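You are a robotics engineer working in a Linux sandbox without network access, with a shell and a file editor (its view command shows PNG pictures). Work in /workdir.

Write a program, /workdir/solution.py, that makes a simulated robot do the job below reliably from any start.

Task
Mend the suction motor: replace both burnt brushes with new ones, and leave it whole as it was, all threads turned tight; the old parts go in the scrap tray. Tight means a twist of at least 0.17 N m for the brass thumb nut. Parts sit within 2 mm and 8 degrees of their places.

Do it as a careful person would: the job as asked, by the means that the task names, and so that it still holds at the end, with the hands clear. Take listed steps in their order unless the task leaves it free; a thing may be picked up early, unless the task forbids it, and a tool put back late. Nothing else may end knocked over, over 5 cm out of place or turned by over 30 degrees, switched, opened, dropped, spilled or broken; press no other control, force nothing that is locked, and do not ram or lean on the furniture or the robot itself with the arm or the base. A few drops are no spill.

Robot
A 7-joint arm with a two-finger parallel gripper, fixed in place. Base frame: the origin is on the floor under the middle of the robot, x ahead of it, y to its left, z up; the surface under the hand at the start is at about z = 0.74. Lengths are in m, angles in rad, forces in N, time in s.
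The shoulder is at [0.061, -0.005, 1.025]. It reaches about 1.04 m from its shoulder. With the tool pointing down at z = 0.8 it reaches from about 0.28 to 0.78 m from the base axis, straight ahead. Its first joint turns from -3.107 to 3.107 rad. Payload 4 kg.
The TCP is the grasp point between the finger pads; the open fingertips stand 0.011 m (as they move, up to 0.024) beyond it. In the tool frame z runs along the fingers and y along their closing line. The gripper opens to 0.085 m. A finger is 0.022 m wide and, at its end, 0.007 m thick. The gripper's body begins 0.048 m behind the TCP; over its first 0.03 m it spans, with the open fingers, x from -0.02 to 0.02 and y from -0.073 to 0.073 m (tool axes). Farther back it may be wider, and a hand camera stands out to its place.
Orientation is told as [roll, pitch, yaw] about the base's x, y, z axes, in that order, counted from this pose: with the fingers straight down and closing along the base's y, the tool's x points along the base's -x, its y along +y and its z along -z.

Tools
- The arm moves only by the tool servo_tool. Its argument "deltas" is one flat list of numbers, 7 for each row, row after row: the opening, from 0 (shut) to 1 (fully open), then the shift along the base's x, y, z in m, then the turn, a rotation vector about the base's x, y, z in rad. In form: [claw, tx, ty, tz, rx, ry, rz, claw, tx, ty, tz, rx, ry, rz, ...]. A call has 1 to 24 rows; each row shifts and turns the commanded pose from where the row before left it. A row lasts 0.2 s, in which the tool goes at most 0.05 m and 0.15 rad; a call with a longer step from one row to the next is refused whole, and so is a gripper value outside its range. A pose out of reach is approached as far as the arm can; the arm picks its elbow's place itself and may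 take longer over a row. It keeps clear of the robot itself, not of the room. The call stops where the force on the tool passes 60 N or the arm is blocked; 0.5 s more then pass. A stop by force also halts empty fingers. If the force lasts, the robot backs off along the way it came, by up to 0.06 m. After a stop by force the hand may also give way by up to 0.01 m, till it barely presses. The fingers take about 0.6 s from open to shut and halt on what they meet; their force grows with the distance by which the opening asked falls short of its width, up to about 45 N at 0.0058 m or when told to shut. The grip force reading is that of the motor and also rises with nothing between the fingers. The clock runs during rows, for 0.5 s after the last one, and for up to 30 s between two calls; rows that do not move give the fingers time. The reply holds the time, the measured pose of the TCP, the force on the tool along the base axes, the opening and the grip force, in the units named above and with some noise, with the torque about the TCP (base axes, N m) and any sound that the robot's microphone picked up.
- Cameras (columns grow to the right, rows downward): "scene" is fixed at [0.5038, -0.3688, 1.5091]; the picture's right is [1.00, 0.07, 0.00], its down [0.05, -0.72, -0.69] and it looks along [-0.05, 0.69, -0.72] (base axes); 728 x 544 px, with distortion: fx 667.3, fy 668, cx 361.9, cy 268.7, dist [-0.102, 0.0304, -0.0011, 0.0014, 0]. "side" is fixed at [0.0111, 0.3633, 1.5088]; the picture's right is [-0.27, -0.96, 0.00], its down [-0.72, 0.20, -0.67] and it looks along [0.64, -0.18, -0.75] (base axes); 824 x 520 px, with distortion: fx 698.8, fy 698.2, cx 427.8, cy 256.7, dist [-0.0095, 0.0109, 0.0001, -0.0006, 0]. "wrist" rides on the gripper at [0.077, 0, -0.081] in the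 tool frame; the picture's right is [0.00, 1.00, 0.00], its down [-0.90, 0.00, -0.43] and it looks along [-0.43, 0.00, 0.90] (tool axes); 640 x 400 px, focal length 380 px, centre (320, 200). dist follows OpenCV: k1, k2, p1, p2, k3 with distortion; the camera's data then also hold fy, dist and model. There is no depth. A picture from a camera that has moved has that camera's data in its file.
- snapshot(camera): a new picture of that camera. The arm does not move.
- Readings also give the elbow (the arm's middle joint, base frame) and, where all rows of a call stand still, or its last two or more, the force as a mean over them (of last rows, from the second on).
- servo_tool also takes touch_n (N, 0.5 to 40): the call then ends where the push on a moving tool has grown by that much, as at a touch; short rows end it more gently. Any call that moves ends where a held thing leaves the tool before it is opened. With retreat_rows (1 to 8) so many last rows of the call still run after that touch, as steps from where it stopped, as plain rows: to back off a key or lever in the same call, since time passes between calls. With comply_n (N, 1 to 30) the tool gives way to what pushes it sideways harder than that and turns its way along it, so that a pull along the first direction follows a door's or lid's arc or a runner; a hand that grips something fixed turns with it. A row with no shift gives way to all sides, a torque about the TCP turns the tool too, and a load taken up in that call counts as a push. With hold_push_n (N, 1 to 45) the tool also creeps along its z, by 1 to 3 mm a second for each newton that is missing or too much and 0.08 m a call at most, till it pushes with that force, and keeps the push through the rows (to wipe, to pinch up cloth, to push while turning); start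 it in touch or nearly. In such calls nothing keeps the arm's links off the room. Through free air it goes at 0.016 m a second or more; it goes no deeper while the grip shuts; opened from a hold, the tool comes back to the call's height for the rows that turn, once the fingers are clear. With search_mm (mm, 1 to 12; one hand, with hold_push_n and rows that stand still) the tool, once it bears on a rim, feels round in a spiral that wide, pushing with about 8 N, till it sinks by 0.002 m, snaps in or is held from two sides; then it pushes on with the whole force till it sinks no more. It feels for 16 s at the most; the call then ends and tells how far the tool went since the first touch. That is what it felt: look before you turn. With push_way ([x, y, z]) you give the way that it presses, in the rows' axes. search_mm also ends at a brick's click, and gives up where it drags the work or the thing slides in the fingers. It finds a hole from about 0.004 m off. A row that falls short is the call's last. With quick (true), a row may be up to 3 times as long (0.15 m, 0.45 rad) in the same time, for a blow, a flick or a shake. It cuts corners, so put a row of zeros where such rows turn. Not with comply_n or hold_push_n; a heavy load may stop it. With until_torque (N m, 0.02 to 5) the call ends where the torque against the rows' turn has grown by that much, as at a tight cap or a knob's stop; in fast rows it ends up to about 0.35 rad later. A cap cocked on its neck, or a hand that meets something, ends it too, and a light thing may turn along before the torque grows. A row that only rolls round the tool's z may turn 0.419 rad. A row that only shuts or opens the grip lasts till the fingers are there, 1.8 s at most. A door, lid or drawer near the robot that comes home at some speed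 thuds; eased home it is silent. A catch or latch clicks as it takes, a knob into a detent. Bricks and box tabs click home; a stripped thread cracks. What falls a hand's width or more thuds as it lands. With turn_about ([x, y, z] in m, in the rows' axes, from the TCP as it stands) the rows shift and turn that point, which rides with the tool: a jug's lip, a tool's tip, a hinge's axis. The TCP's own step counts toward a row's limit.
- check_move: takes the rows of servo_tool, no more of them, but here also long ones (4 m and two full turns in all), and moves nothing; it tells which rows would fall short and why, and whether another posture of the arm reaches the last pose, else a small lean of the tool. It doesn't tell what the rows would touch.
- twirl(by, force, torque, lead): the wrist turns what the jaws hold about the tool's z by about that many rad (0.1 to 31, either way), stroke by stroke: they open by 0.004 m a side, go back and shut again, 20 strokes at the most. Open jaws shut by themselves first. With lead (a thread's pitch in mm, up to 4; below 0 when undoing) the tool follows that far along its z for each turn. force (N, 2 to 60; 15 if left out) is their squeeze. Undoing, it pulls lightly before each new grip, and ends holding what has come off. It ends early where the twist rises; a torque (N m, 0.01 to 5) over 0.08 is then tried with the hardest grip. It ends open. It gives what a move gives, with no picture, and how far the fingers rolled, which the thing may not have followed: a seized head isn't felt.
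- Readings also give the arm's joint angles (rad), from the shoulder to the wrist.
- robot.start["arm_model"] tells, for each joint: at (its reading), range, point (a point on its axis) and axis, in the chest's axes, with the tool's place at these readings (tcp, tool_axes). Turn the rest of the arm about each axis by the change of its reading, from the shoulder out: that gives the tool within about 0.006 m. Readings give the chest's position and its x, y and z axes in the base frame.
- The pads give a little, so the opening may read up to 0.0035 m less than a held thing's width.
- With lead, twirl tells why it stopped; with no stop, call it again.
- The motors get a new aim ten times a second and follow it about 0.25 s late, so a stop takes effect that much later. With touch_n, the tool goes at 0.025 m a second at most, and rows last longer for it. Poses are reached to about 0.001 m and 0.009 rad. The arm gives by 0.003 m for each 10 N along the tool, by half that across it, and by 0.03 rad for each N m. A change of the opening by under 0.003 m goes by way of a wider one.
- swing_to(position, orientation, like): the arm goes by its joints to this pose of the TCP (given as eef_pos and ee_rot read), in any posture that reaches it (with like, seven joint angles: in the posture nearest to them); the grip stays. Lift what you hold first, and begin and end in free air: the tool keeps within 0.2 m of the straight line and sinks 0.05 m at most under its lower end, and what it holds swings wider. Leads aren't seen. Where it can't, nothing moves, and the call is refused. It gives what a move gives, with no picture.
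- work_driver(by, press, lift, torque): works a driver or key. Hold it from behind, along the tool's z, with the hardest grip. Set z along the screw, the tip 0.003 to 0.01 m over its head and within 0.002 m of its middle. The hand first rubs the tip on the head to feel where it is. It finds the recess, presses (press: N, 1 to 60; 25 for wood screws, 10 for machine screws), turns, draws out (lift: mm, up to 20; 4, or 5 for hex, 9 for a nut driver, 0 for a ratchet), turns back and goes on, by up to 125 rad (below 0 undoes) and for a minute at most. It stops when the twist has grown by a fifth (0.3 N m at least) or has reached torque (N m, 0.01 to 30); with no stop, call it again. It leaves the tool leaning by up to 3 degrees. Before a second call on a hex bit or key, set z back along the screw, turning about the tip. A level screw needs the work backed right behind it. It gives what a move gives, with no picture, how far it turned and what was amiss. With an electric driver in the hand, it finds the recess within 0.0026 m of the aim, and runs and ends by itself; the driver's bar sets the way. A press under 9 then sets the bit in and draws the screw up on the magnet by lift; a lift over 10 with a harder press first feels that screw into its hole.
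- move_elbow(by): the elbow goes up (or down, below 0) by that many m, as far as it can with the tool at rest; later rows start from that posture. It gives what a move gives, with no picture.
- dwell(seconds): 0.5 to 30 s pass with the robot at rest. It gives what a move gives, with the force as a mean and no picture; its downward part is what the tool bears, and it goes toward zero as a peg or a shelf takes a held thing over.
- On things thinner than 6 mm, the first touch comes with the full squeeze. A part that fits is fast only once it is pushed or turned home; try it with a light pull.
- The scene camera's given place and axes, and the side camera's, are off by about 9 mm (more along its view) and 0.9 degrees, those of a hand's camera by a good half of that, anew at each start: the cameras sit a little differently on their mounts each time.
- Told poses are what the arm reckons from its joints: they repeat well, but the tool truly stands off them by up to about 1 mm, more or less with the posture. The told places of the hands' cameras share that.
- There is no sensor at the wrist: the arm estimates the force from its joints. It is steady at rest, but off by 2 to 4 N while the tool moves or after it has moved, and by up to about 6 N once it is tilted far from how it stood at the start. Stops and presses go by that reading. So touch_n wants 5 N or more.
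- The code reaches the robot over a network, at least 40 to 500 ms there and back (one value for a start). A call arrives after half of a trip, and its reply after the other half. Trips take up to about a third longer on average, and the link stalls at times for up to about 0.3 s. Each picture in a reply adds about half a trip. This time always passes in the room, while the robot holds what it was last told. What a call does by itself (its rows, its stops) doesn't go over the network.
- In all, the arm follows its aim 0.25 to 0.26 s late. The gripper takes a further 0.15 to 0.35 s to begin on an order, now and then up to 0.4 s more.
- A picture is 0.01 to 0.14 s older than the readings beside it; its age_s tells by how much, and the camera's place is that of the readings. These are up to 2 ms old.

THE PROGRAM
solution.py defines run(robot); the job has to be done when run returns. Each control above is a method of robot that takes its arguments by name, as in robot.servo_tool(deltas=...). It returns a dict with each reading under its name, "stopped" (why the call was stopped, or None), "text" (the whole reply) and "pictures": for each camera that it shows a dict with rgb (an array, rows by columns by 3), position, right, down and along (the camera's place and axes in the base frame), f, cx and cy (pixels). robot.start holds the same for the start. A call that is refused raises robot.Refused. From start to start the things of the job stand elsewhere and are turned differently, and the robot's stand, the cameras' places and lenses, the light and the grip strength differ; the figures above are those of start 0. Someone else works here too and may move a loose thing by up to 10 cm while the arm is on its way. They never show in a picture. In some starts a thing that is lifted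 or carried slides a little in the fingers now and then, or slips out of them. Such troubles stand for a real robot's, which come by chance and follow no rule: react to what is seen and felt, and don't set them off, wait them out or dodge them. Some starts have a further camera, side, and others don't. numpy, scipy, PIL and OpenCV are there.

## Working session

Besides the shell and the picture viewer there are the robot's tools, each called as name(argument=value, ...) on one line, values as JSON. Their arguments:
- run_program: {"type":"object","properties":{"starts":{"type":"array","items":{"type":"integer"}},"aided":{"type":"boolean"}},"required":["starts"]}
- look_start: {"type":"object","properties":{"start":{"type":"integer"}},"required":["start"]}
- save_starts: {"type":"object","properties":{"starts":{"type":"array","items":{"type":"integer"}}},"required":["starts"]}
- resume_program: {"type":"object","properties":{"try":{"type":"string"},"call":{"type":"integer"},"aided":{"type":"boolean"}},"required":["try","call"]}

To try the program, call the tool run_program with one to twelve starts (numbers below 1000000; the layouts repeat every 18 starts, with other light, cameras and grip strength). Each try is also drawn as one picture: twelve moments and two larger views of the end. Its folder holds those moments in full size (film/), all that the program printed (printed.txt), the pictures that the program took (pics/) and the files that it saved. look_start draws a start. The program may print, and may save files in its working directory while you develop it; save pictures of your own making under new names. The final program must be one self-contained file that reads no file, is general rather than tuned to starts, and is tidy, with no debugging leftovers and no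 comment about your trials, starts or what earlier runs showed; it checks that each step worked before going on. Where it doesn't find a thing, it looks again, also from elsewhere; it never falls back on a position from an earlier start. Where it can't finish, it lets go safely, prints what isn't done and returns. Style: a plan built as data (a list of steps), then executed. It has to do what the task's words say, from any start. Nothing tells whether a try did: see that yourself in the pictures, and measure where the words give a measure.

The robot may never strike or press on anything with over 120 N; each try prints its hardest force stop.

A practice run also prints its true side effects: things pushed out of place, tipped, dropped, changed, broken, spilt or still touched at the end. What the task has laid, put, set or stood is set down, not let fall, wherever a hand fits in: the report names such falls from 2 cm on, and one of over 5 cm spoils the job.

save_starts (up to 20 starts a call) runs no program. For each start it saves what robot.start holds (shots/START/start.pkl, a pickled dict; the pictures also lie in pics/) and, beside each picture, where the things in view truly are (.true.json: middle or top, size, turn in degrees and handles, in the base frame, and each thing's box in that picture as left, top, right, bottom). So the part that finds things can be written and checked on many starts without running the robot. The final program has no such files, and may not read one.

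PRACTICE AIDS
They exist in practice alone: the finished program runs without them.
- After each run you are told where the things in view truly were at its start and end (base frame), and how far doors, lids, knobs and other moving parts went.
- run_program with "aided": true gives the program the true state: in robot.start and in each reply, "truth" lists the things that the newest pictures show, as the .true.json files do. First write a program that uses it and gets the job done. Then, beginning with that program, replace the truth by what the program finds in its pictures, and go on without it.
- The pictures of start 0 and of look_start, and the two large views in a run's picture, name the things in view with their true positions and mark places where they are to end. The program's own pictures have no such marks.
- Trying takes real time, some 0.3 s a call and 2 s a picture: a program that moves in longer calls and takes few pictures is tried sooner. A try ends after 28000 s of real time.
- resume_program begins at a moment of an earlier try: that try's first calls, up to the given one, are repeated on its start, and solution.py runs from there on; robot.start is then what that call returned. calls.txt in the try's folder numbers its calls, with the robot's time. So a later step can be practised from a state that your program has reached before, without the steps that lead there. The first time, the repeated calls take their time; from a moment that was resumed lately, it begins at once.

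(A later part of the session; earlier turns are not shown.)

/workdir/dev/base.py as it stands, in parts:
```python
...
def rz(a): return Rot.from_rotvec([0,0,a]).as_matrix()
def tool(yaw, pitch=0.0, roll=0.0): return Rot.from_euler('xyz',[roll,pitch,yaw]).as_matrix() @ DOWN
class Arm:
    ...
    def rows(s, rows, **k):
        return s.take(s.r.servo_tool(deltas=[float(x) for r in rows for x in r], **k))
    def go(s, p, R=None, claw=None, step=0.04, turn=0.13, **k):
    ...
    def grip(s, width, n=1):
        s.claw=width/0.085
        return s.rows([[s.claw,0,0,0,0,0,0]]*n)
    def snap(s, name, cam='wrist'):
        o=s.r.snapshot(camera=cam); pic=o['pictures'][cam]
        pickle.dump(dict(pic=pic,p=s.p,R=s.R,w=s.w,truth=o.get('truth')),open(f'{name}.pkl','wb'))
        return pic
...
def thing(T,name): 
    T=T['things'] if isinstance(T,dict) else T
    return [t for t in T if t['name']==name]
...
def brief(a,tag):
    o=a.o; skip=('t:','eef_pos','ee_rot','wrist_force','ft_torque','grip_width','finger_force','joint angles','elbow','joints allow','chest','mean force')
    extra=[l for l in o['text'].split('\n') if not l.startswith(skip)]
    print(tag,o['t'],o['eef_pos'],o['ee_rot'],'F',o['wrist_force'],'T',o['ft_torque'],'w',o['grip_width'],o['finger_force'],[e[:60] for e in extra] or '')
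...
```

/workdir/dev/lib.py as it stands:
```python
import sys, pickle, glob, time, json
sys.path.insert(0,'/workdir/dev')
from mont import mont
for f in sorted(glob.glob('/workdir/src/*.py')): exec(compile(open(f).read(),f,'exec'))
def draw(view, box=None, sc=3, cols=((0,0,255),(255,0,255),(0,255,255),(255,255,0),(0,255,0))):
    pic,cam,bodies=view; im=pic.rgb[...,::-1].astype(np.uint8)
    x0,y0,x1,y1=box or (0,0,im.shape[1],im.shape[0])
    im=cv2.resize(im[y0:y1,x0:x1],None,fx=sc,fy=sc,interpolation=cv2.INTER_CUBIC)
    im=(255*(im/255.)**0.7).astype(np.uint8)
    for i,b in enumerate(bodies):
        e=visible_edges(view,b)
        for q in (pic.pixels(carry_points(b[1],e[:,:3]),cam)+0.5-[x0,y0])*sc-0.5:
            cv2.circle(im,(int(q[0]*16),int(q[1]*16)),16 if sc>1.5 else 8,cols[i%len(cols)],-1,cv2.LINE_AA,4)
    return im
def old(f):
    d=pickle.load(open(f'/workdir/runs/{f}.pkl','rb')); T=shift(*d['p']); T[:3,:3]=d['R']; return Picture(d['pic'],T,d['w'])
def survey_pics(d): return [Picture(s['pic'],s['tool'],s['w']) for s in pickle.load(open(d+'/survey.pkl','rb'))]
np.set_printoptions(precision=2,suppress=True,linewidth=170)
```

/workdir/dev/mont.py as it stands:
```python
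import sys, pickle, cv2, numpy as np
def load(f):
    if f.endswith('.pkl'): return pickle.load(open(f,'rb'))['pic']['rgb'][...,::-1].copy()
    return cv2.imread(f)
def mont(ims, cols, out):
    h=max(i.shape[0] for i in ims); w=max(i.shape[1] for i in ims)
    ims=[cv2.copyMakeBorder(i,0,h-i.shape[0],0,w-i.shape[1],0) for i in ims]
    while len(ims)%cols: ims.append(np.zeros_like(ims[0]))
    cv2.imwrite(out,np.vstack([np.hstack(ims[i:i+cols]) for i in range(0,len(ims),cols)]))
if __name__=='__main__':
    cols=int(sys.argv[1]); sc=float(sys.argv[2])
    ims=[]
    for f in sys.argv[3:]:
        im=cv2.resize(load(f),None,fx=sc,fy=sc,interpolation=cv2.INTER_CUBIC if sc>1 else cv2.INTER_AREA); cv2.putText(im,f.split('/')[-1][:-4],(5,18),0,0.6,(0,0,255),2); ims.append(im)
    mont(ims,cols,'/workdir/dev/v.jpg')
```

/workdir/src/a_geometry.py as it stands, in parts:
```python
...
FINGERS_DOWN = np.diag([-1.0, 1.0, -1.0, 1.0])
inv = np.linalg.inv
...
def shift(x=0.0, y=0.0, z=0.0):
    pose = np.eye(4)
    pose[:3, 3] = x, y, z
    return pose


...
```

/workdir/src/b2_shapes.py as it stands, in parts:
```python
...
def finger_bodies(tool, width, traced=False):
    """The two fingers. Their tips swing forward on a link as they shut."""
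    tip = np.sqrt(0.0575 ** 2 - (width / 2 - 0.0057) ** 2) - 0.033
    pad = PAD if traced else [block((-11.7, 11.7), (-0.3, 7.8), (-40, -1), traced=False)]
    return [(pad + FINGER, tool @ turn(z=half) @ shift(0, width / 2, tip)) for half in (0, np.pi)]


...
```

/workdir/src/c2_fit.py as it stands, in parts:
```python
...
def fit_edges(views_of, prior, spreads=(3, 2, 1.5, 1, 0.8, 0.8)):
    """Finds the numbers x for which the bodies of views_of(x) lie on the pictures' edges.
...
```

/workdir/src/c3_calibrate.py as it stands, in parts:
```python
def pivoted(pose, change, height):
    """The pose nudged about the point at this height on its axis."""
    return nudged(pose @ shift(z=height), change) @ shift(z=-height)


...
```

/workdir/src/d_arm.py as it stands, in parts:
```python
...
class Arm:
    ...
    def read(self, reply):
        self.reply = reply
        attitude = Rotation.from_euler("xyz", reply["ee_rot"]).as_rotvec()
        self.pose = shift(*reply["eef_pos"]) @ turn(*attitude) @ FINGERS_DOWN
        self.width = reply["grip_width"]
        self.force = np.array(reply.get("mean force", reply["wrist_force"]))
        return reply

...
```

View /workdir/dev/v1.jpg

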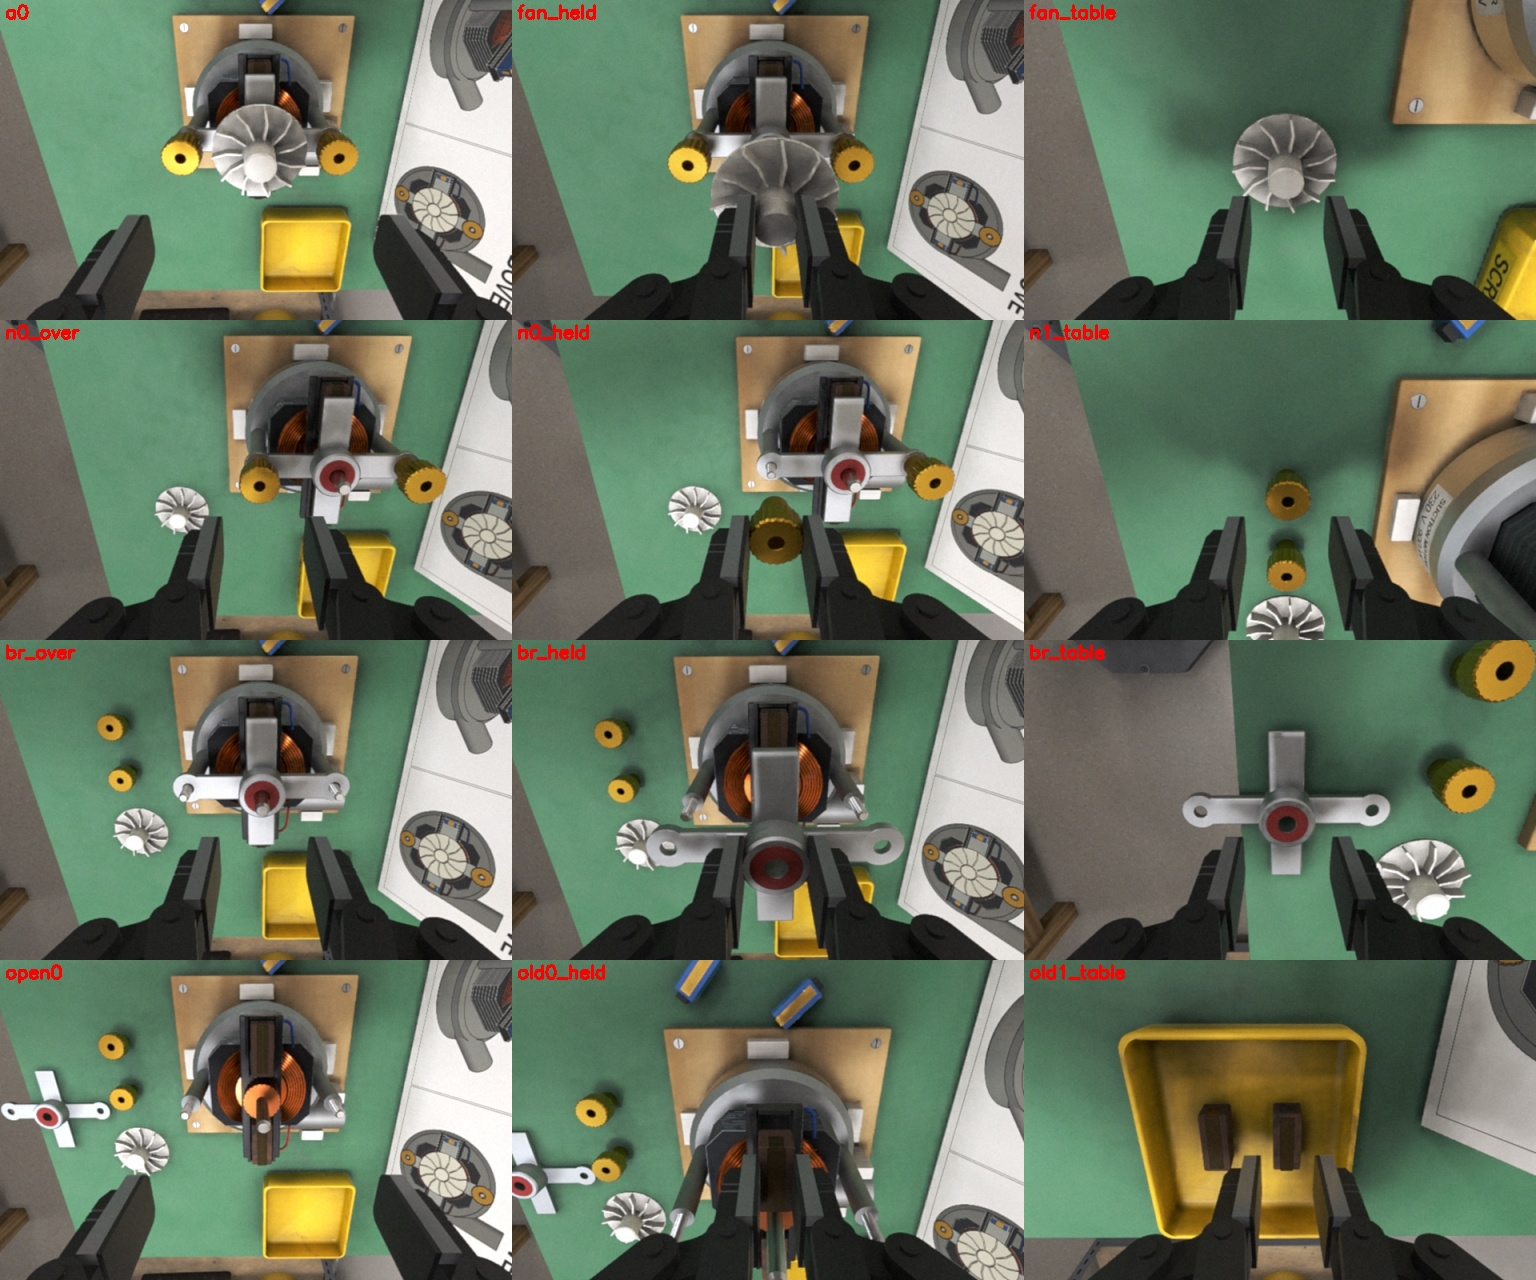

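View /workdir/dev/v.jpg

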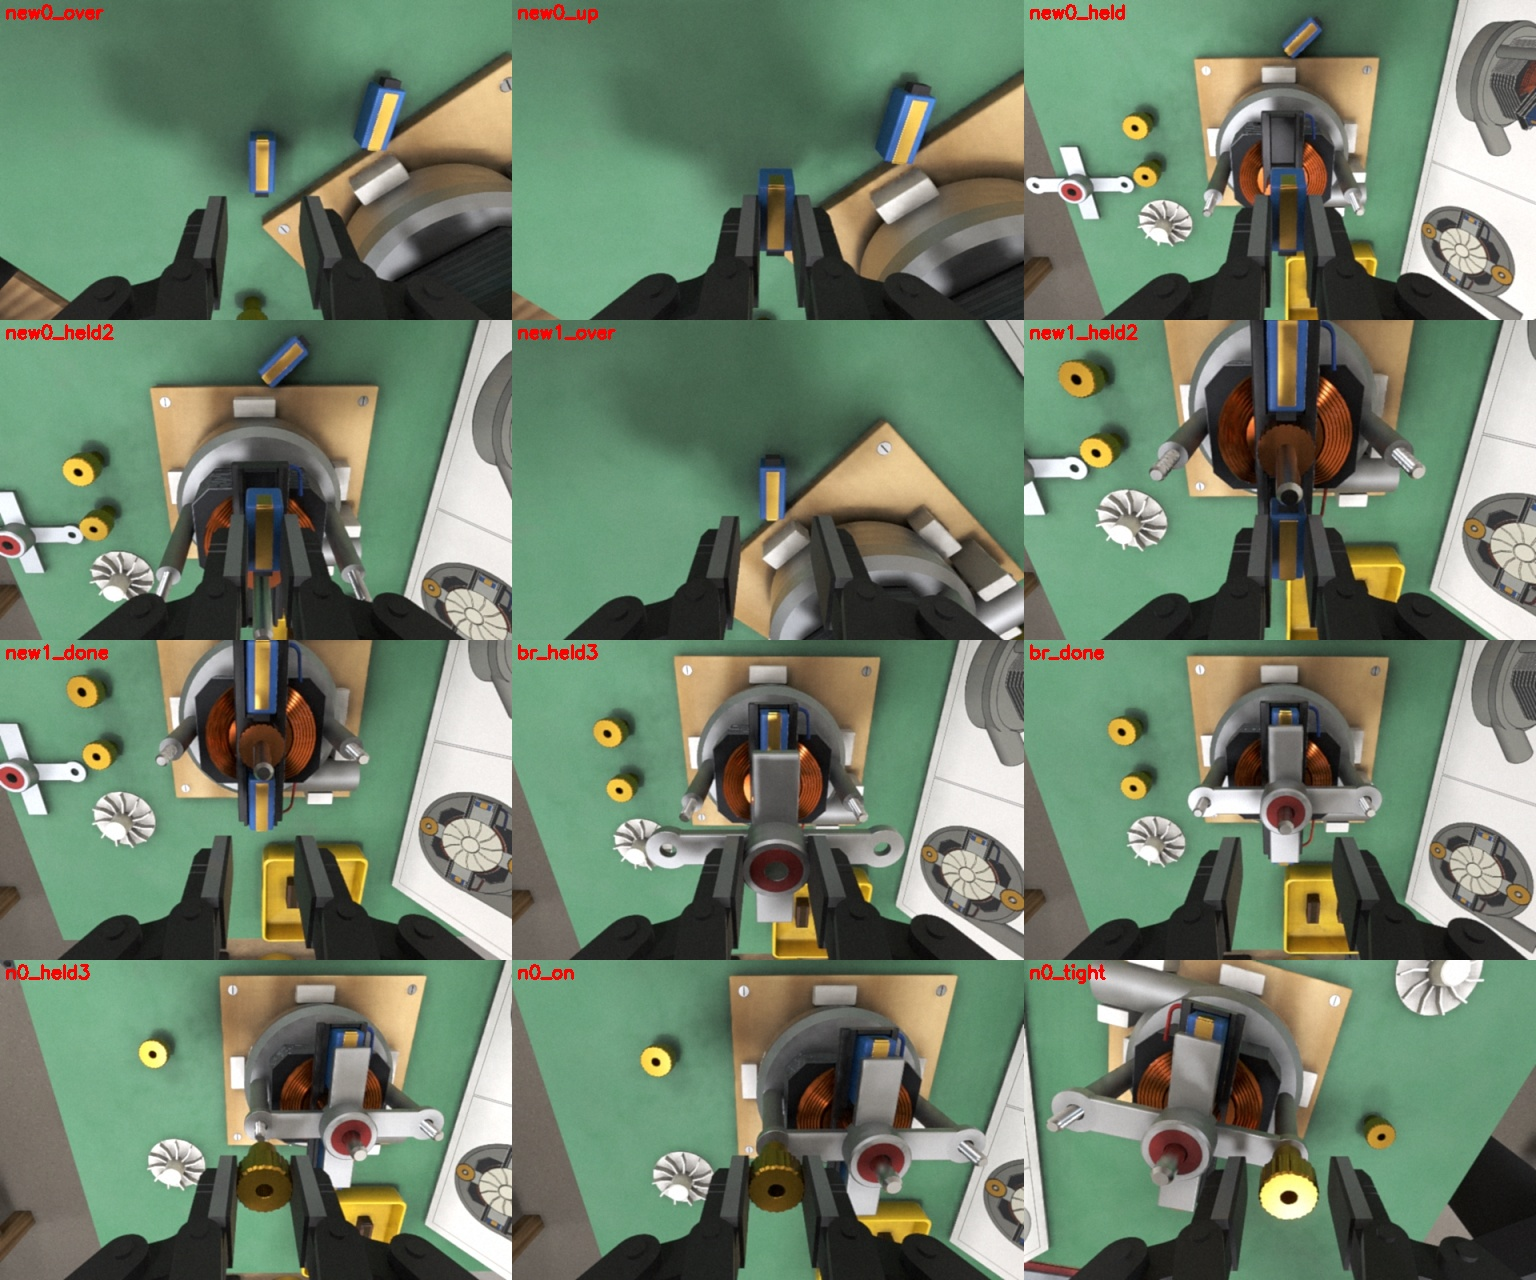

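```bash
cd /workdir; df -h . | tail -1; tail -3 runs/009_start0/calls.txt | cut -c1-150; tail -4 runs/009_start0/printed.txt | cut -c1-300
cat > dev/e8.py <<'E'
def run(robot):
    a=Arm(robot); T0=a.truth; a.claw=a.w/0.085
    c=np.array([0.5355,0.2385,0]); yaw=np.radians(-45); z=np.array([0,0,1.])
    u=np.array([np.cos(yaw),np.sin(yaw),0]); v=np.cross(z,u); R=tool(yaw)
    def tr(name): a.snap('x'); print('    ',name,[(t['centre'],t['yaw'],t['tilt']) for t in thing(a.truth,name)])
    def roll(by,dz=0,**kw):
        k=int(np.ceil(abs(by)/0.41)); o=a.rows([[a.claw,0,0,dz/k,0,0,by/k]]*k,**kw); a.cp=a.cp+dz*z; a.cR=rz(by)@a.cR
        if o['stopped']: a.cp=a.p.copy(); a.cR=a.R.copy()
        return o
    def to(q): roll(q-a.o['joint angles'][6])
    def over(q,h=0.95,R=R,**k):
        if a.cp[2]<h-0.002: a.go([*a.cp[:2],h])
        a.go([q[0],q[1],h],R,**k)
    def get(q,h,w):
        over(q,claw=(w+0.012)/0.085); a.go(q+h*z); a.grip(0); over(q)
    def H(): return ''.join(l for l in a.o['text'].split('\n') if l.startswith('heard'))
    P=dict(fan=c-0.13*v+0.10*u,n1=c-0.13*v-0.02*u)
    a.grip(0.034); to(1.9); a.go(a.cp+0.05*z)
    n=c+0.046*v
    get(P['n1'],0.779,0.023); over(n+0.003*u); a.go(n+0.003*u+0.914*z); a.go(n+0.003*u+0.897*z,touch_n=6); brief(a,'nut rim')
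    a.rows([[0]*7]*2,hold_push_n=6,search_mm=4); brief(a,'search'); print(a.o['stopped'],(a.p-n)*1000); a.cp=a.p.copy(); tr('brass thumb nut')
    if a.p[2]>0.903: a.go(a.cp+0.004*z); a.go(n+0.914*z); a.go(n+0.897*z,touch_n=6)
    a.go(n+0.8995*z)
    for k in range(10):
        if k: a.grip(0.030); to(2.7); a.grip(0.0205)
        o=roll(-2.7-a.o['joint angles'][6],-0.0008,until_torque=0.1); print(k,o['t'],o['joint angles'][6],o['ft_torque'],o['wrist_force'],a.w,o['finger_force'],o['stopped'],H())
        if o['stopped']: break
    tr('brass thumb nut')
    a.grip(0.030); to(2.5); a.grip(0); out=[]
    for k in range(40):
        a.rows([[0,0,0,0,0,0,-0.03 if k<20 else -0.15]]+[[0]*7]*2); out.append(f"{a.o['joint angles'][6]:.2f}:{a.o['ft_torque'][2]:.3f}{H()}")
    print(*out); tr('brass thumb nut'); a.cR=a.R.copy()
    a.grip(0.034); to(1.9); a.go(a.cp+0.05*z)
    get(P['fan'],0.7777,0.018); over(c); a.snap('fan_held2'); out=[]
    for d in (-3,-2,-1,1,2,3):
        p=c+0.001*d*v; a.go(p+0.927*z); a.go(p+0.917*z,touch_n=5); e=(a.p-c)*1000; out.append(f'({e@u:.1f},{e@v:.1f}):{e[2]:.1f} {a.F[2]}{H()}'); a.go(p+0.927*z)
    print(*out); a.go(c+0.927*z); a.snap('fan_held3')
    for f in (6,12,20):
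        a.go(c+0.90*z,touch_n=f); brief(a,f'fan {f}'); a.go(a.cp+0.0005*z)
    a.snap('fan_on'); a.grip(0.03); a.snap('fan_open'); a.go(c+0.95*z); a.snap('fan_done'); tr('white cooling fan')
    a.go(c+0.9085*z); a.grip(0); out=[]
    for k in range(12):
        a.rows([[0,0,0,0.0007,0,0,0]]+[[0]*7]*2); out.append(f"{a.p[2]*1000:.1f}:{a.F[2]:.1f}{H()}")
    print(*out)
E
cat dev/base.py dev/e8.py > solution.py; python3 -c "import solution"
```

```text
/dev/vda        252G  1.7G   80G   3% /
310 522.2 s snapshot
311 533.8 s twirl
312 534.0 s snapshot
fingers rolled: 0.035
strokes: 2
stopped: the twist at the wrist rose to the torque asked for
     brass thumb nut [([0.431, 0.161, 0.754], 40.0, 0), ([0.503, 0.206, 0.869], 14.0, 0)]
```

resume_program(try="009_start0", call=311, aided=true)

```text
start 0: the program ran to its end; ended at 697 s after 126 calls; force stops 0; side effects: mo fan is still touched; picture: runs/013_start0/film.png
truly, at the start (base frame, m): blue carbon brush middle [0.425, 0.28, 0.748], turned 95.0 degrees; blue carbon brush middle [0.483, 0.317, 0.748], turned -92.0 degrees; end bracket middle [0.535, 0.238, 0.86], turned -45.0 degrees; brass thumb nut middle [0.568, 0.271, 0.869], turned -45.0 degrees; brass thumb nut middle [0.503, 0.206, 0.869], turned -45.0 degrees; white cooling fan middle [0.535, 0.238, 0.883], turned -45.0 degrees; burnt brush middle [0.558, 0.215, 0.842], turned -45.0 degrees; burnt brush middle [0.512, 0.261, 0.842], turned 135.0 degrees; scrap top [0.705, 0.147, 0.744], turned -45.0 degrees; suction motor middle [0.542, 0.245, 0.818], turned -45.0 degrees
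truly, at the end (base frame, m): blue carbon brush middle [0.514, 0.261, 0.842], turned 135.0 degrees; blue carbon brush middle [0.558, 0.217, 0.842], turned -45.0 degrees; end bracket middle [0.536, 0.238, 0.86], turned -45.0 degrees; brass thumb nut middle [0.568, 0.271, 0.873], turned 15.0 degrees; brass thumb nut middle [0.503, 0.206, 0.869], turned 15.0 degrees; white cooling fan middle [0.536, 0.239, 0.894], turned -38.0 degrees; burnt brush middle [0.718, 0.16, 0.752], turned -45.0 degrees; burnt brush middle [0.693, 0.134, 0.752], turned 135.0 degrees; scrap top [0.705, 0.147, 0.744], turned -45.0 degrees; suction motor middle [0.542, 0.245, 0.818], turned -45.0 degrees; motor leaflet middle [0.686, 0.429, 0.873], turned -45.0 degrees; scrap tray middle [0.705, 0.147, 0.754], turned -45.0 degrees; valet caddy middle [0.249, 0.518, 0.756], turned -45.0 degrees
nut rim 552.3 [0.5694, 0.2684, 0.9085] [-0.003, 0.0, -0.791] F [-2.8, 1.4, 0.6] T [-0.24, -0.28, 0.05] w 0.0228 45.0 ['stopped in row 1: the force on the tool changed by as much a']
search 558.2 [0.5676, 0.271, 0.9004] [-0.003, 0.0, -0.789] F [-3.1, -0.8, -0.5] T [0.2, -0.52, 0.15] w 0.0228 44.9 ['the tool went since the first touch: [-0.002, 0.0023, -0.008', 'stopped in row 2: it sank and bears again, or is held from t']
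stopped in row 2: it sank and bears again, or is held from two sides; the commanded pose is now the measured one [-4.26911935e-01 -2.69119346e-02  9.00400000e+02]
     brass thumb nut [([0.568, 0.271, 0.875], 40.0, 0), ([0.503, 0.206, 0.869], 14.0, 0)]
0 562.9 -1.625 [0.09, 0.17, -0.03] [-2.5, -3.2, 1.3] 0.0228 44.9 None 
1 574.3 -1.59 [0.04, 0.03, 0.1] [-5.6, -4.1, -0.7] 0.0224 12.6 None 
2 583.3 0.869 [0.04, -0.1, 0.07] [0.2, -0.5, -0.4] 0.0221 10.9 stopped in row 4: the torque grew by the amount asked; the commanded pose is now the measured one 
     brass thumb nut [([0.568, 0.271, 0.874], -141.0, 0), ([0.503, 0.206, 0.869], 15.0, 0)]
1.94:0.030 1.91:0.040 1.88:0.150 1.86:0.150 1.83:0.190 1.80:0.200 1.77:0.170 1.75:0.090 1.72:0.050 1.70:0.030 1.66:0.060 1.63:0.060 1.60:0.100 1.57:0.100 1.55:0.080 1.51:0.020 1.49:0.010 1.46:0.060 1.44:0.040 1.41:0.080 1.27:0.090 1.12:-0.050 0.98:0.020 0.84:-0.010 0.70:-0.110 0.56:0.040 0.43:0.000 0.28:-0.080 0.15:0.080 0.01:0.060 -0.13:0.000 -0.27:0.070 -0.40:0.030 -0.53:0.050 -0.67:0.030 -0.81:0.130 -0.94:0.150 -1.07:-0.010 -1.21:-0.110 -1.35:0.030
     brass thumb nut [([0.568, 0.271, 0.873], 15.0, 0), ([0.503, 0.206, 0.869], 15.0, 0)]
(0.5,-2.9):924.3 0.2 (0.8,-1.6):924.4 0.1 (-0.4,-1.2):924.3 0.1 (0.1,1.1):924.3 -0.1 (-0.1,2.6):924.3 0.2 (-0.5,2.9):924.2 -0.4
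fan 6 672.0 [0.536, 0.2382, 0.9243] [-0.002, -0.003, -0.782] F [-1.2, 1.2, -1.4] T [-0.2, -0.04, -0.01] w 0.018 44.6 ['stopped in row 1: the force on the tool changed by as much a']
fan 12 674.1 [0.5359, 0.2382, 0.9243] [0.001, -0.007, -0.784] F [-1.4, 0.4, -0.9] T [-0.12, -0.05, -0.01] w 0.018 44.9 ['stopped in row 1: the force on the tool changed by as much a']
fan 20 676.4 [0.5362, 0.2382, 0.9228] [0.003, -0.009, -0.786] F [-1.6, -1.7, -0.8] T [0.24, -0.15, 0.1] w 0.018 45.1 ['stopped in row 1: the force on the tool changed by as much a']
     white cooling fan [([0.539, 0.235, 0.893], -38.0, 24)]
909.0:-0.3 909.9:-1.2 911.2:-1.3 911.1:-1.2 912.1:-1.1 912.8:-0.2 912.7:-0.2 914.0:-0.1 915.0:-0.2 916.0:-0.2 915.9:-0.1 917.0:-0.2
```

```bash
cd /workdir; grep -n snapshot runs/013_start0/calls.txt | tail -12; python3 dev/mont.py 3 0.8 runs/013_start0/{fan_held3,fan_on,fan_done}.pkl
cat > dev/t3.py <<'E'
exec(open('/workdir/dev/lib.py').read())
MT=np.load('dev/MT0.npy')
for f in ('007_start0/fan_held','013_start0/fan_held2','013_start0/fan_held3','013_start0/fan_on'):
    p=old(f); p.pose=p.tool@MT; H=inv(shift(z=FAN.grip_height+.024)@FINGERS_DOWN)
    v=lambda x:[(p,p.pose,[(FAN.prisms,pivoted(p.tool@H,x,.02))]+finger_bodies(p.tool,p.width))]
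    x,s=fit_edges(v,[.002,.001,.001,.01,.05,1e-5]); print(f,x*1000,s[0][0])
E
python3 dev/t3.py
```

```text
283:283 406.1 s snapshot
306:306 473.1 s snapshot
310:310 522.2 s snapshot
325:325 558.3 s snapshot
336:336 583.4 s snapshot
380:380 636.9 s snapshot
391:391 653.3 s snapshot
411:411 670.8 s snapshot
418:418 677.3 s snapshot
420:420 678.6 s snapshot
422:422 679.5 s snapshot
423:423 679.7 s snapshot
007_start0/fan_held [  0.21  -0.15  -0.68   0.32 -25.78  -0.  ] 0.8214285714285714
013_start0/fan_held2 [ -0.47  -0.3   -0.24   2.75 -41.17   0.  ] 0.2571428571428571
013_start0/fan_held3 [  0.02  -0.2   -0.38   1.63 -46.22   0.  ] 0.2714285714285714
013_start0/fan_on [  0.23  -0.4   -0.36  -1.84 -41.13   0.  ] 0.30656934306569344
```

View /workdir/dev/v.jpg

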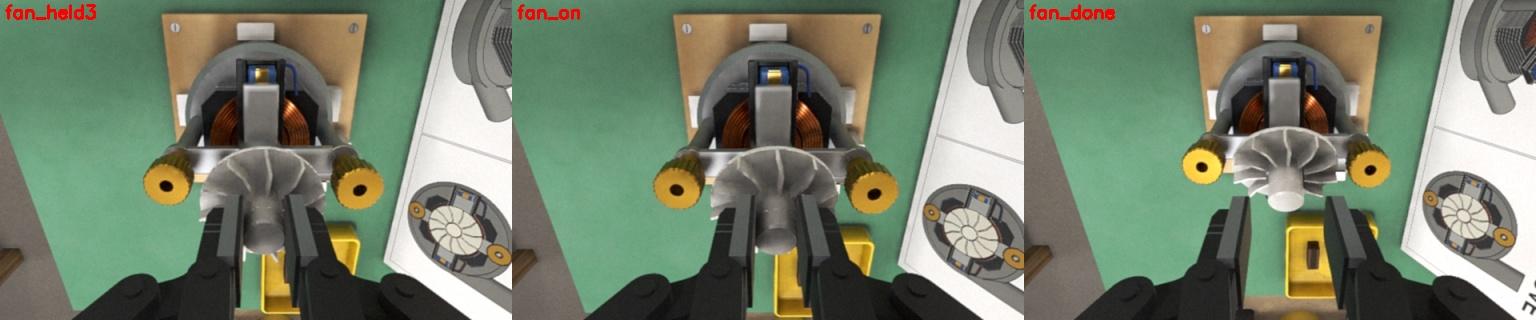

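```bash
cd /workdir; sed -i 's/x,s=fit_edges(v,\[.002,.001,.001,.01,.05,1e-5\]); print(f,x\*1000,s\[0\]\[0\])/print(f,max(((r[1][0][0],(r[0]+[d,0,0,0,0,0])*1000) for d in span(.006,.0015) for r in [fit_edges(lambda x:v(x+[d,0,0,0,0,0]),[.002,.001,.001,.01,.02,1e-5])]),key=lambda t:t[0]))/' dev/t3.py; python3 dev/t3.py
```

```text
007_start0/fan_held (np.float64(0.7928571428571428), array([  0.32,  -0.14,  -0.78,  -0.39, -17.42,  -0.  ]))
013_start0/fan_held2 (np.float64(0.9022556390977443), array([  4.68,  -0.24,  -0.81,   0.56, -15.21,  -0.  ]))
013_start0/fan_held3 (np.float64(0.8421052631578947), array([ 4.32, -0.23, -0.51,  2.  , -5.52, -0.  ]))
013_start0/fan_on (np.float64(0.6691729323308271), array([ 3.17, -0.42,  0.72,  0.11, -1.83,  0.  ]))
```

```bash
cd /workdir; python3 - <<'E'
s=open('dev/e8.py').read()
head=s[:s.index("    a.grip(0.034); to(1.9)")].replace("a.claw=a.w/0.085","a.claw=0")
open('dev/e9.py','w').write(head+'''
    n=c-0.046*v; c=c-0.0043*u; out=[]
    for d in (-2.2,-1.5,-.8,0,.8,1.5,2.2):
        p=c+0.001*d*v; a.go(p+0.928*z); a.go(p+0.918*z,touch_n=6); e=(a.p-c)*1000; out.append(f'({e@u:.1f},{e@v:.1f}):{e[2]:.1f} {a.F[2]}{H()}'); a.go(p+0.928*z)
    print(*out); a.go(c+0.928*z)
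    for f in (6,9,12,16):
        a.go(c+0.90*z,touch_n=f); print(f,a.p,a.F,H())
        if a.p[2]>.922: a.rows([[0]*7]*2,hold_push_n=8,search_mm=3); print('search',a.p,a.F,H(),a.o['stopped']); a.cp=a.p.copy()
    a.snap('fan_on'); a.grip(0.03); a.snap('fan_open'); a.go(c+0.95*z); a.snap('fan_done'); tr('white cooling fan')
    a.go(c+0.9085*z); a.grip(0); out=[]
    for k in range(12):
        a.rows([[0,0,0,0.0007,0,0,0]]+[[0]*7]*2); out.append(f"{a.p[2]*1000:.1f}:{a.F[2]:.1f}{H()}")
    print(*out); a.rows([[0]*7]*6,hold_push_n=12); print('push',a.p,a.F,H(),a.o['stopped']); a.cp=a.p.copy(); a.grip(0.034)
    over(n); to(2.5); a.go(n+0.895*z); a.grip(0); out=[]
    for k in range(45):
        a.rows([[0,0,0,0,0,0,-0.015 if k<20 else -0.06]]+[[0]*7]*4); out.append(f"{a.o['joint angles'][6]:.2f}:{a.o['ft_torque'][2]:.2f}{H()}")
    print(*out); print(a.o['text']); tr('brass thumb nut')
''')
E
cat dev/base.py dev/e9.py > solution.py; python3 -c "import solution"
```

```text
(no output)
```

resume_program(try="013_start0", call=410, aided=true)

```text
start 0: the program ran to its end; ended at 798 s after 99 calls; force stops 0; side effects: mo nut1 is still touched; picture: runs/014_start0/film.png
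truly, at the start (base frame, m): blue carbon brush middle [0.425, 0.28, 0.748], turned 95.0 degrees; blue carbon brush middle [0.483, 0.317, 0.748], turned -92.0 degrees; end bracket middle [0.535, 0.238, 0.86], turned -45.0 degrees; brass thumb nut middle [0.568, 0.271, 0.869], turned -45.0 degrees; brass thumb nut middle [0.503, 0.206, 0.869], turned -45.0 degrees; white cooling fan middle [0.535, 0.238, 0.883], turned -45.0 degrees; burnt brush middle [0.558, 0.215, 0.842], turned -45.0 degrees; burnt brush middle [0.512, 0.261, 0.842], turned 135.0 degrees; scrap top [0.705, 0.147, 0.744], turned -45.0 degrees; suction motor middle [0.542, 0.245, 0.818], turned -45.0 degrees
truly, at the end (base frame, m): blue carbon brush middle [0.521, 0.255, 0.849], turned 137.0 degrees; blue carbon brush middle [0.566, 0.213, 0.844], turned -43.0 degrees; end bracket middle [0.544, 0.233, 0.865], turned -43.0 degrees; brass thumb nut middle [0.577, 0.266, 0.876], turned 17.0 degrees; brass thumb nut middle [0.514, 0.2, 0.875], turned 8.0 degrees; white cooling fan middle [0.546, 0.232, 0.888], turned -33.0 degrees; burnt brush middle [0.718, 0.16, 0.752], turned -45.0 degrees; burnt brush middle [0.693, 0.134, 0.752], turned 135.0 degrees; scrap top [0.705, 0.147, 0.744], turned -45.0 degrees; suction motor middle [0.547, 0.242, 0.822], turned -43.0 degrees; scrap tray middle [0.705, 0.147, 0.754], turned -45.0 degrees; motor leaflet middle [0.686, 0.429, 0.873], turned -45.0 degrees; valet caddy middle [0.249, 0.518, 0.756], turned -45.0 degrees
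(-0.3,-0.8):919.1 -0.3 (-0.2,-0.8):917.7 -1.3 (-0.4,-0.8):917.5 -2.9 (-0.1,0.3):918.1 -1.3 (-0.0,0.8):918.3 -1.0 (-0.3,1.6):923.2 1.2 (0.3,2.0):923.5 2.2
6 [0.5321 0.2416 0.9083] [ 0.2 -0.4 -1.2] heard: snap
9 [0.5321 0.2416 0.9083] [-1.3 -1.1  0.4] 
12 [0.5321 0.2416 0.9083] [-1.1 -0.9  0.4] 
16 [0.5321 0.2417 0.9083] [-5.2 -3.2 14.7] 
     white cooling fan [([0.536, 0.239, 0.883], -42.0, 0)]
908.7:0.0 908.7:-3.1 908.7:-5.9 908.7:-6.2 912.0:-0.9heard: pop 912.0:-0.8 913.0:-1.0 914.0:-1.3 915.0:-1.3 914.9:-1.1 915.8:-0.5 916.8:-0.6
push [0.5325 0.2412 0.9087] [-2.5 -3.6 12.4] heard: snap None
2.30:0.17 2.29:0.21 2.28:0.14 2.26:0.26 2.25:0.15 2.23:0.25 2.22:0.28 2.21:0.22 2.19:0.35 2.18:0.23 2.16:0.32 2.15:0.22 2.14:0.24 2.12:0.16 2.12:0.17 2.10:0.22 2.09:0.32 2.07:0.32 2.06:0.22 2.05:0.25 1.98:0.16 1.93:0.26 1.87:0.22 1.82:0.28 1.77:0.33 1.72:0.72 1.67:0.90 1.61:1.08 1.57:1.29 1.51:1.27 1.45:1.25 1.39:0.48 1.33:0.33 1.27:0.10 1.21:0.10 1.16:0.11 1.10:0.12 1.05:0.07 1.00:0.04 0.95:0.06 0.89:0.07 0.84:0.05 0.79:0.02 0.74:-0.02 0.68:0.03
t: 797.3
eef_pos: [0.4996, 0.2168, 0.893]
ee_rot: [0.003, 0.022, -1.307]
wrist_force: [-1.3, 4.9, -3.1]
mean force: [-1.17, 4.87, -3.19]
ft_torque: [0.27, -0.06, 0.03]
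grip_width: 0.0
finger_force: 36.0
joint angles: [-0.185, 0.92, -1.215, 1.569, 0.876, 1.271, 0.677]
elbow: [0.384, -0.0698, 1.2839]
joints allow a turn about the tool's z of: [5.411, -2.618]
chest position: [0.0001, 0.0003, 1.0247]
chest axes: [[1.0, 0.0, 0.0], [0.0, 1.0, -0.0002], [0.0, 0.0002, 1.0]]
     brass thumb nut [([0.577, 0.266, 0.876], 17.0, 6), ([0.514, 0.2, 0.875], 8.0, 6)]
```

```bash
cd /workdir; python3 - <<'E'
s=open('dev/e8.py').read()
head=s[:s.index("    a.grip(0.034); to(1.9)")]
open('dev/e9.py','w').write(head+'''
    a.grip(0.032); to(2.7); a.grip(0); out=[]
    for k in range(48):
        a.rows([[0,0,0,0,0,0,-0.02 if k<24 else -0.06]]+[[0]*7]*3); out.append(f"{a.o['joint angles'][6]:.2f}:{a.o['ft_torque'][2]:.2f}{H()}")
        if k%8==0: a.snap('x'); out.append(str([t['yaw'] for t in thing(a.truth,'brass thumb nut') if t['centre'][2]>.8]+[t['yaw'] for t in thing(a.truth,'suction motor')]))
    print(*out); a.grip(0.032); print([robot.dwell(seconds=1.0)['ft_torque'][2] for i in range(10)],[robot.dwell(seconds=4.0)['ft_torque'][2] for i in range(5)])
''')
E
cat dev/base.py dev/e9.py > solution.py; python3 -c "import solution"
```

```text
(no output)
```

resume_program(try="009_start0", call=311, aided=true)

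```text
start 0: the program ran to its end; ended at 650 s after 73 calls; force stops 0; side effects: none; picture: runs/015_start0/film.png
truly, at the start (base frame, m): blue carbon brush middle [0.425, 0.28, 0.748], turned 95.0 degrees; blue carbon brush middle [0.483, 0.317, 0.748], turned -92.0 degrees; end bracket middle [0.535, 0.238, 0.86], turned -45.0 degrees; brass thumb nut middle [0.568, 0.271, 0.869], turned -45.0 degrees; brass thumb nut middle [0.503, 0.206, 0.869], turned -45.0 degrees; white cooling fan middle [0.535, 0.238, 0.883], turned -45.0 degrees; burnt brush middle [0.558, 0.215, 0.842], turned -45.0 degrees; burnt brush middle [0.512, 0.261, 0.842], turned 135.0 degrees; scrap top [0.705, 0.147, 0.744], turned -45.0 degrees; suction motor middle [0.542, 0.245, 0.818], turned -45.0 degrees
truly, at the end (base frame, m): blue carbon brush middle [0.514, 0.262, 0.842], turned 134.0 degrees; blue carbon brush middle [0.557, 0.216, 0.842], turned -46.0 degrees; end bracket middle [0.535, 0.239, 0.86], turned -46.0 degrees; brass thumb nut middle [0.431, 0.161, 0.754], turned 40.0 degrees; brass thumb nut middle [0.502, 0.207, 0.869], turned 3.0 degrees; white cooling fan middle [0.515, 0.076, 0.752], turned -45.0 degrees; burnt brush middle [0.718, 0.16, 0.752], turned -45.0 degrees; burnt brush middle [0.693, 0.134, 0.752], turned 135.0 degrees; scrap top [0.705, 0.147, 0.744], turned -45.0 degrees; suction motor middle [0.542, 0.246, 0.818], turned -46.0 degrees; scrap tray middle [0.705, 0.147, 0.754], turned -45.0 degrees; motor leaflet middle [0.686, 0.429, 0.873], turned -45.0 degrees; valet caddy middle [0.249, 0.518, 0.756], turned -45.0 degrees
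1.76:0.35 [14.0, -45.0] 1.74:0.31 1.72:0.36 1.70:0.31 1.69:0.35 1.67:0.37 1.65:0.19 1.63:0.21 1.61:0.21 [11.0, -45.0] 1.60:0.25 1.57:0.17 1.56:0.25 1.54:0.23 1.52:0.20 1.50:0.21 1.49:0.16 1.47:0.13 [10.0, -45.0] 1.46:0.12 1.44:0.08 1.42:0.16 1.40:0.01 1.39:0.15 1.36:0.18 1.35:0.24 1.29:0.25 [8.0, -46.0] 1.24:0.26 1.19:0.28 1.14:0.23 1.09:0.26 1.03:0.30 0.98:0.21 0.93:0.08 0.89:0.18 [7.0, -46.0] 0.83:0.32 0.77:0.26 0.72:0.53 0.67:0.41 0.62:0.30 0.57:0.28 0.52:0.18 0.47:0.07 [5.0, -46.0] 0.42:0.13 0.37:0.23 0.33:0.35 0.26:0.35 0.21:0.27 0.16:0.30 0.11:0.22
[-0.08, -0.05, -0.08, -0.07, -0.07, -0.06, -0.08, -0.08, -0.03, -0.05] [-0.04, -0.02, -0.03, -0.05, -0.06]
```

```bash
cd /workdir; python3 - <<'E'
s=open('dev/e8.py').read()
head=s[:s.index("    a.grip(0.034); to(1.9)")]
open('dev/e9.py','w').write(head+'''
    def Y(): a.snap('x'); return [t['yaw'] for t in thing(a.truth,'brass thumb nut') if t['centre'][2]>.8][0]-[t['yaw'] for t in thing(a.truth,'suction motor')][0]
    def series(name,step,n):
        v=np.array([a.rows([[a.claw,0,0,0,0,0,step]])['ft_torque'][2] for k in range(n)]); print(name,f'mean {v.mean():.3f} sd {v.std():.3f} corr {np.corrcoef(v[1:],v[:-1])[0,1]:.2f} max {abs(v).max()}',a.w,a.o['finger_force'],Y(),H())
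    a.grip(0.032); to(2.7); series('open cw',-0.08,30); series('open ccw',0.08,30); series('open cw',-0.03,30); to(2.7)
    a.grip(0); series('grip cw',-0.08,30); a.grip(0.032); to(2.7); a.go(a.cp-0.007*z); a.grip(0); series('deep cw',-0.08,30)
    a.grip(0.032); to(0); a.go(a.cp+0.007*z); a.grip(0)
    for k in range(10): series('undo',0.025,6)
''')
E
cat dev/base.py dev/e9.py > solution.py; python3 -c "import solution"
```

```text
(no output)
```

resume_program(try="009_start0", call=311, aided=true)

```text
start 0: the program ran to its end; ended at 724 s after 237 calls; force stops 0; side effects: mo nut1 is still touched; picture: runs/016_start0/film.png
truly, at the start (base frame, m): blue carbon brush middle [0.425, 0.28, 0.748], turned 95.0 degrees; blue carbon brush middle [0.483, 0.317, 0.748], turned -92.0 degrees; end bracket middle [0.535, 0.238, 0.86], turned -45.0 degrees; brass thumb nut middle [0.568, 0.271, 0.869], turned -45.0 degrees; brass thumb nut middle [0.503, 0.206, 0.869], turned -45.0 degrees; white cooling fan middle [0.535, 0.238, 0.883], turned -45.0 degrees; burnt brush middle [0.558, 0.215, 0.842], turned -45.0 degrees; burnt brush middle [0.512, 0.261, 0.842], turned 135.0 degrees; scrap top [0.705, 0.147, 0.744], turned -45.0 degrees; suction motor middle [0.542, 0.245, 0.818], turned -45.0 degrees
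truly, at the end (base frame, m): blue carbon brush middle [0.513, 0.261, 0.842], turned 135.0 degrees; blue carbon brush middle [0.557, 0.216, 0.842], turned -45.0 degrees; end bracket middle [0.535, 0.238, 0.86], turned -44.0 degrees; brass thumb nut middle [0.431, 0.161, 0.754], turned 40.0 degrees; brass thumb nut middle [0.503, 0.206, 0.869], turned 47.0 degrees; white cooling fan middle [0.515, 0.076, 0.752], turned -45.0 degrees; burnt brush middle [0.718, 0.16, 0.752], turned -45.0 degrees; burnt brush middle [0.693, 0.134, 0.752], turned 135.0 degrees; scrap top [0.705, 0.147, 0.744], turned -45.0 degrees; suction motor middle [0.542, 0.245, 0.818], turned -45.0 degrees; scrap tray middle [0.705, 0.147, 0.754], turned -45.0 degrees; motor leaflet middle [0.686, 0.429, 0.873], turned -45.0 degrees; valet caddy middle [0.249, 0.518, 0.756], turned -45.0 degrees
open cw mean 0.043 sd 0.079 corr 0.62 max 0.24 0.032 0.1 59.0 
open ccw mean 0.033 sd 0.060 corr 0.19 max 0.15 0.032 0.1 59.0 
open cw mean 0.089 sd 0.064 corr 0.68 max 0.18 0.032 0.0 59.0 
grip cw mean 0.271 sd 0.130 corr 0.68 max 0.5 0.0221 45.3 51.0 
deep cw mean 0.256 sd 0.107 corr 0.44 max 0.48 0.0224 45.4 47.0 
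undo mean -0.172 sd 0.065 corr 0.60 max 0.29 0.0221 44.7 47.0 
undo mean -0.358 sd 0.047 corr -0.40 max 0.41 0.0224 44.6 50.0 
undo mean -0.253 sd 0.026 corr -0.18 max 0.28 0.0228 45.2 52.0 
undo mean -0.223 sd 0.044 corr 0.14 max 0.29 0.0228 44.6 53.0 
undo mean -0.108 sd 0.070 corr 0.44 max 0.25 0.0224 45.0 54.0 
undo mean -0.282 sd 0.059 corr 0.06 max 0.38 0.0224 44.7 57.0 
undo mean -0.187 sd 0.030 corr -0.33 max 0.24 0.0224 44.8 66.0 
undo mean -0.128 sd 0.026 corr 0.11 max 0.17 0.0224 44.3 75.0 
undo mean -0.090 sd 0.016 corr -0.19 max 0.11 0.0224 44.8 83.0 
undo mean -0.055 sd 0.043 corr 0.23 max 0.11 0.0224 44.7 92.0
```

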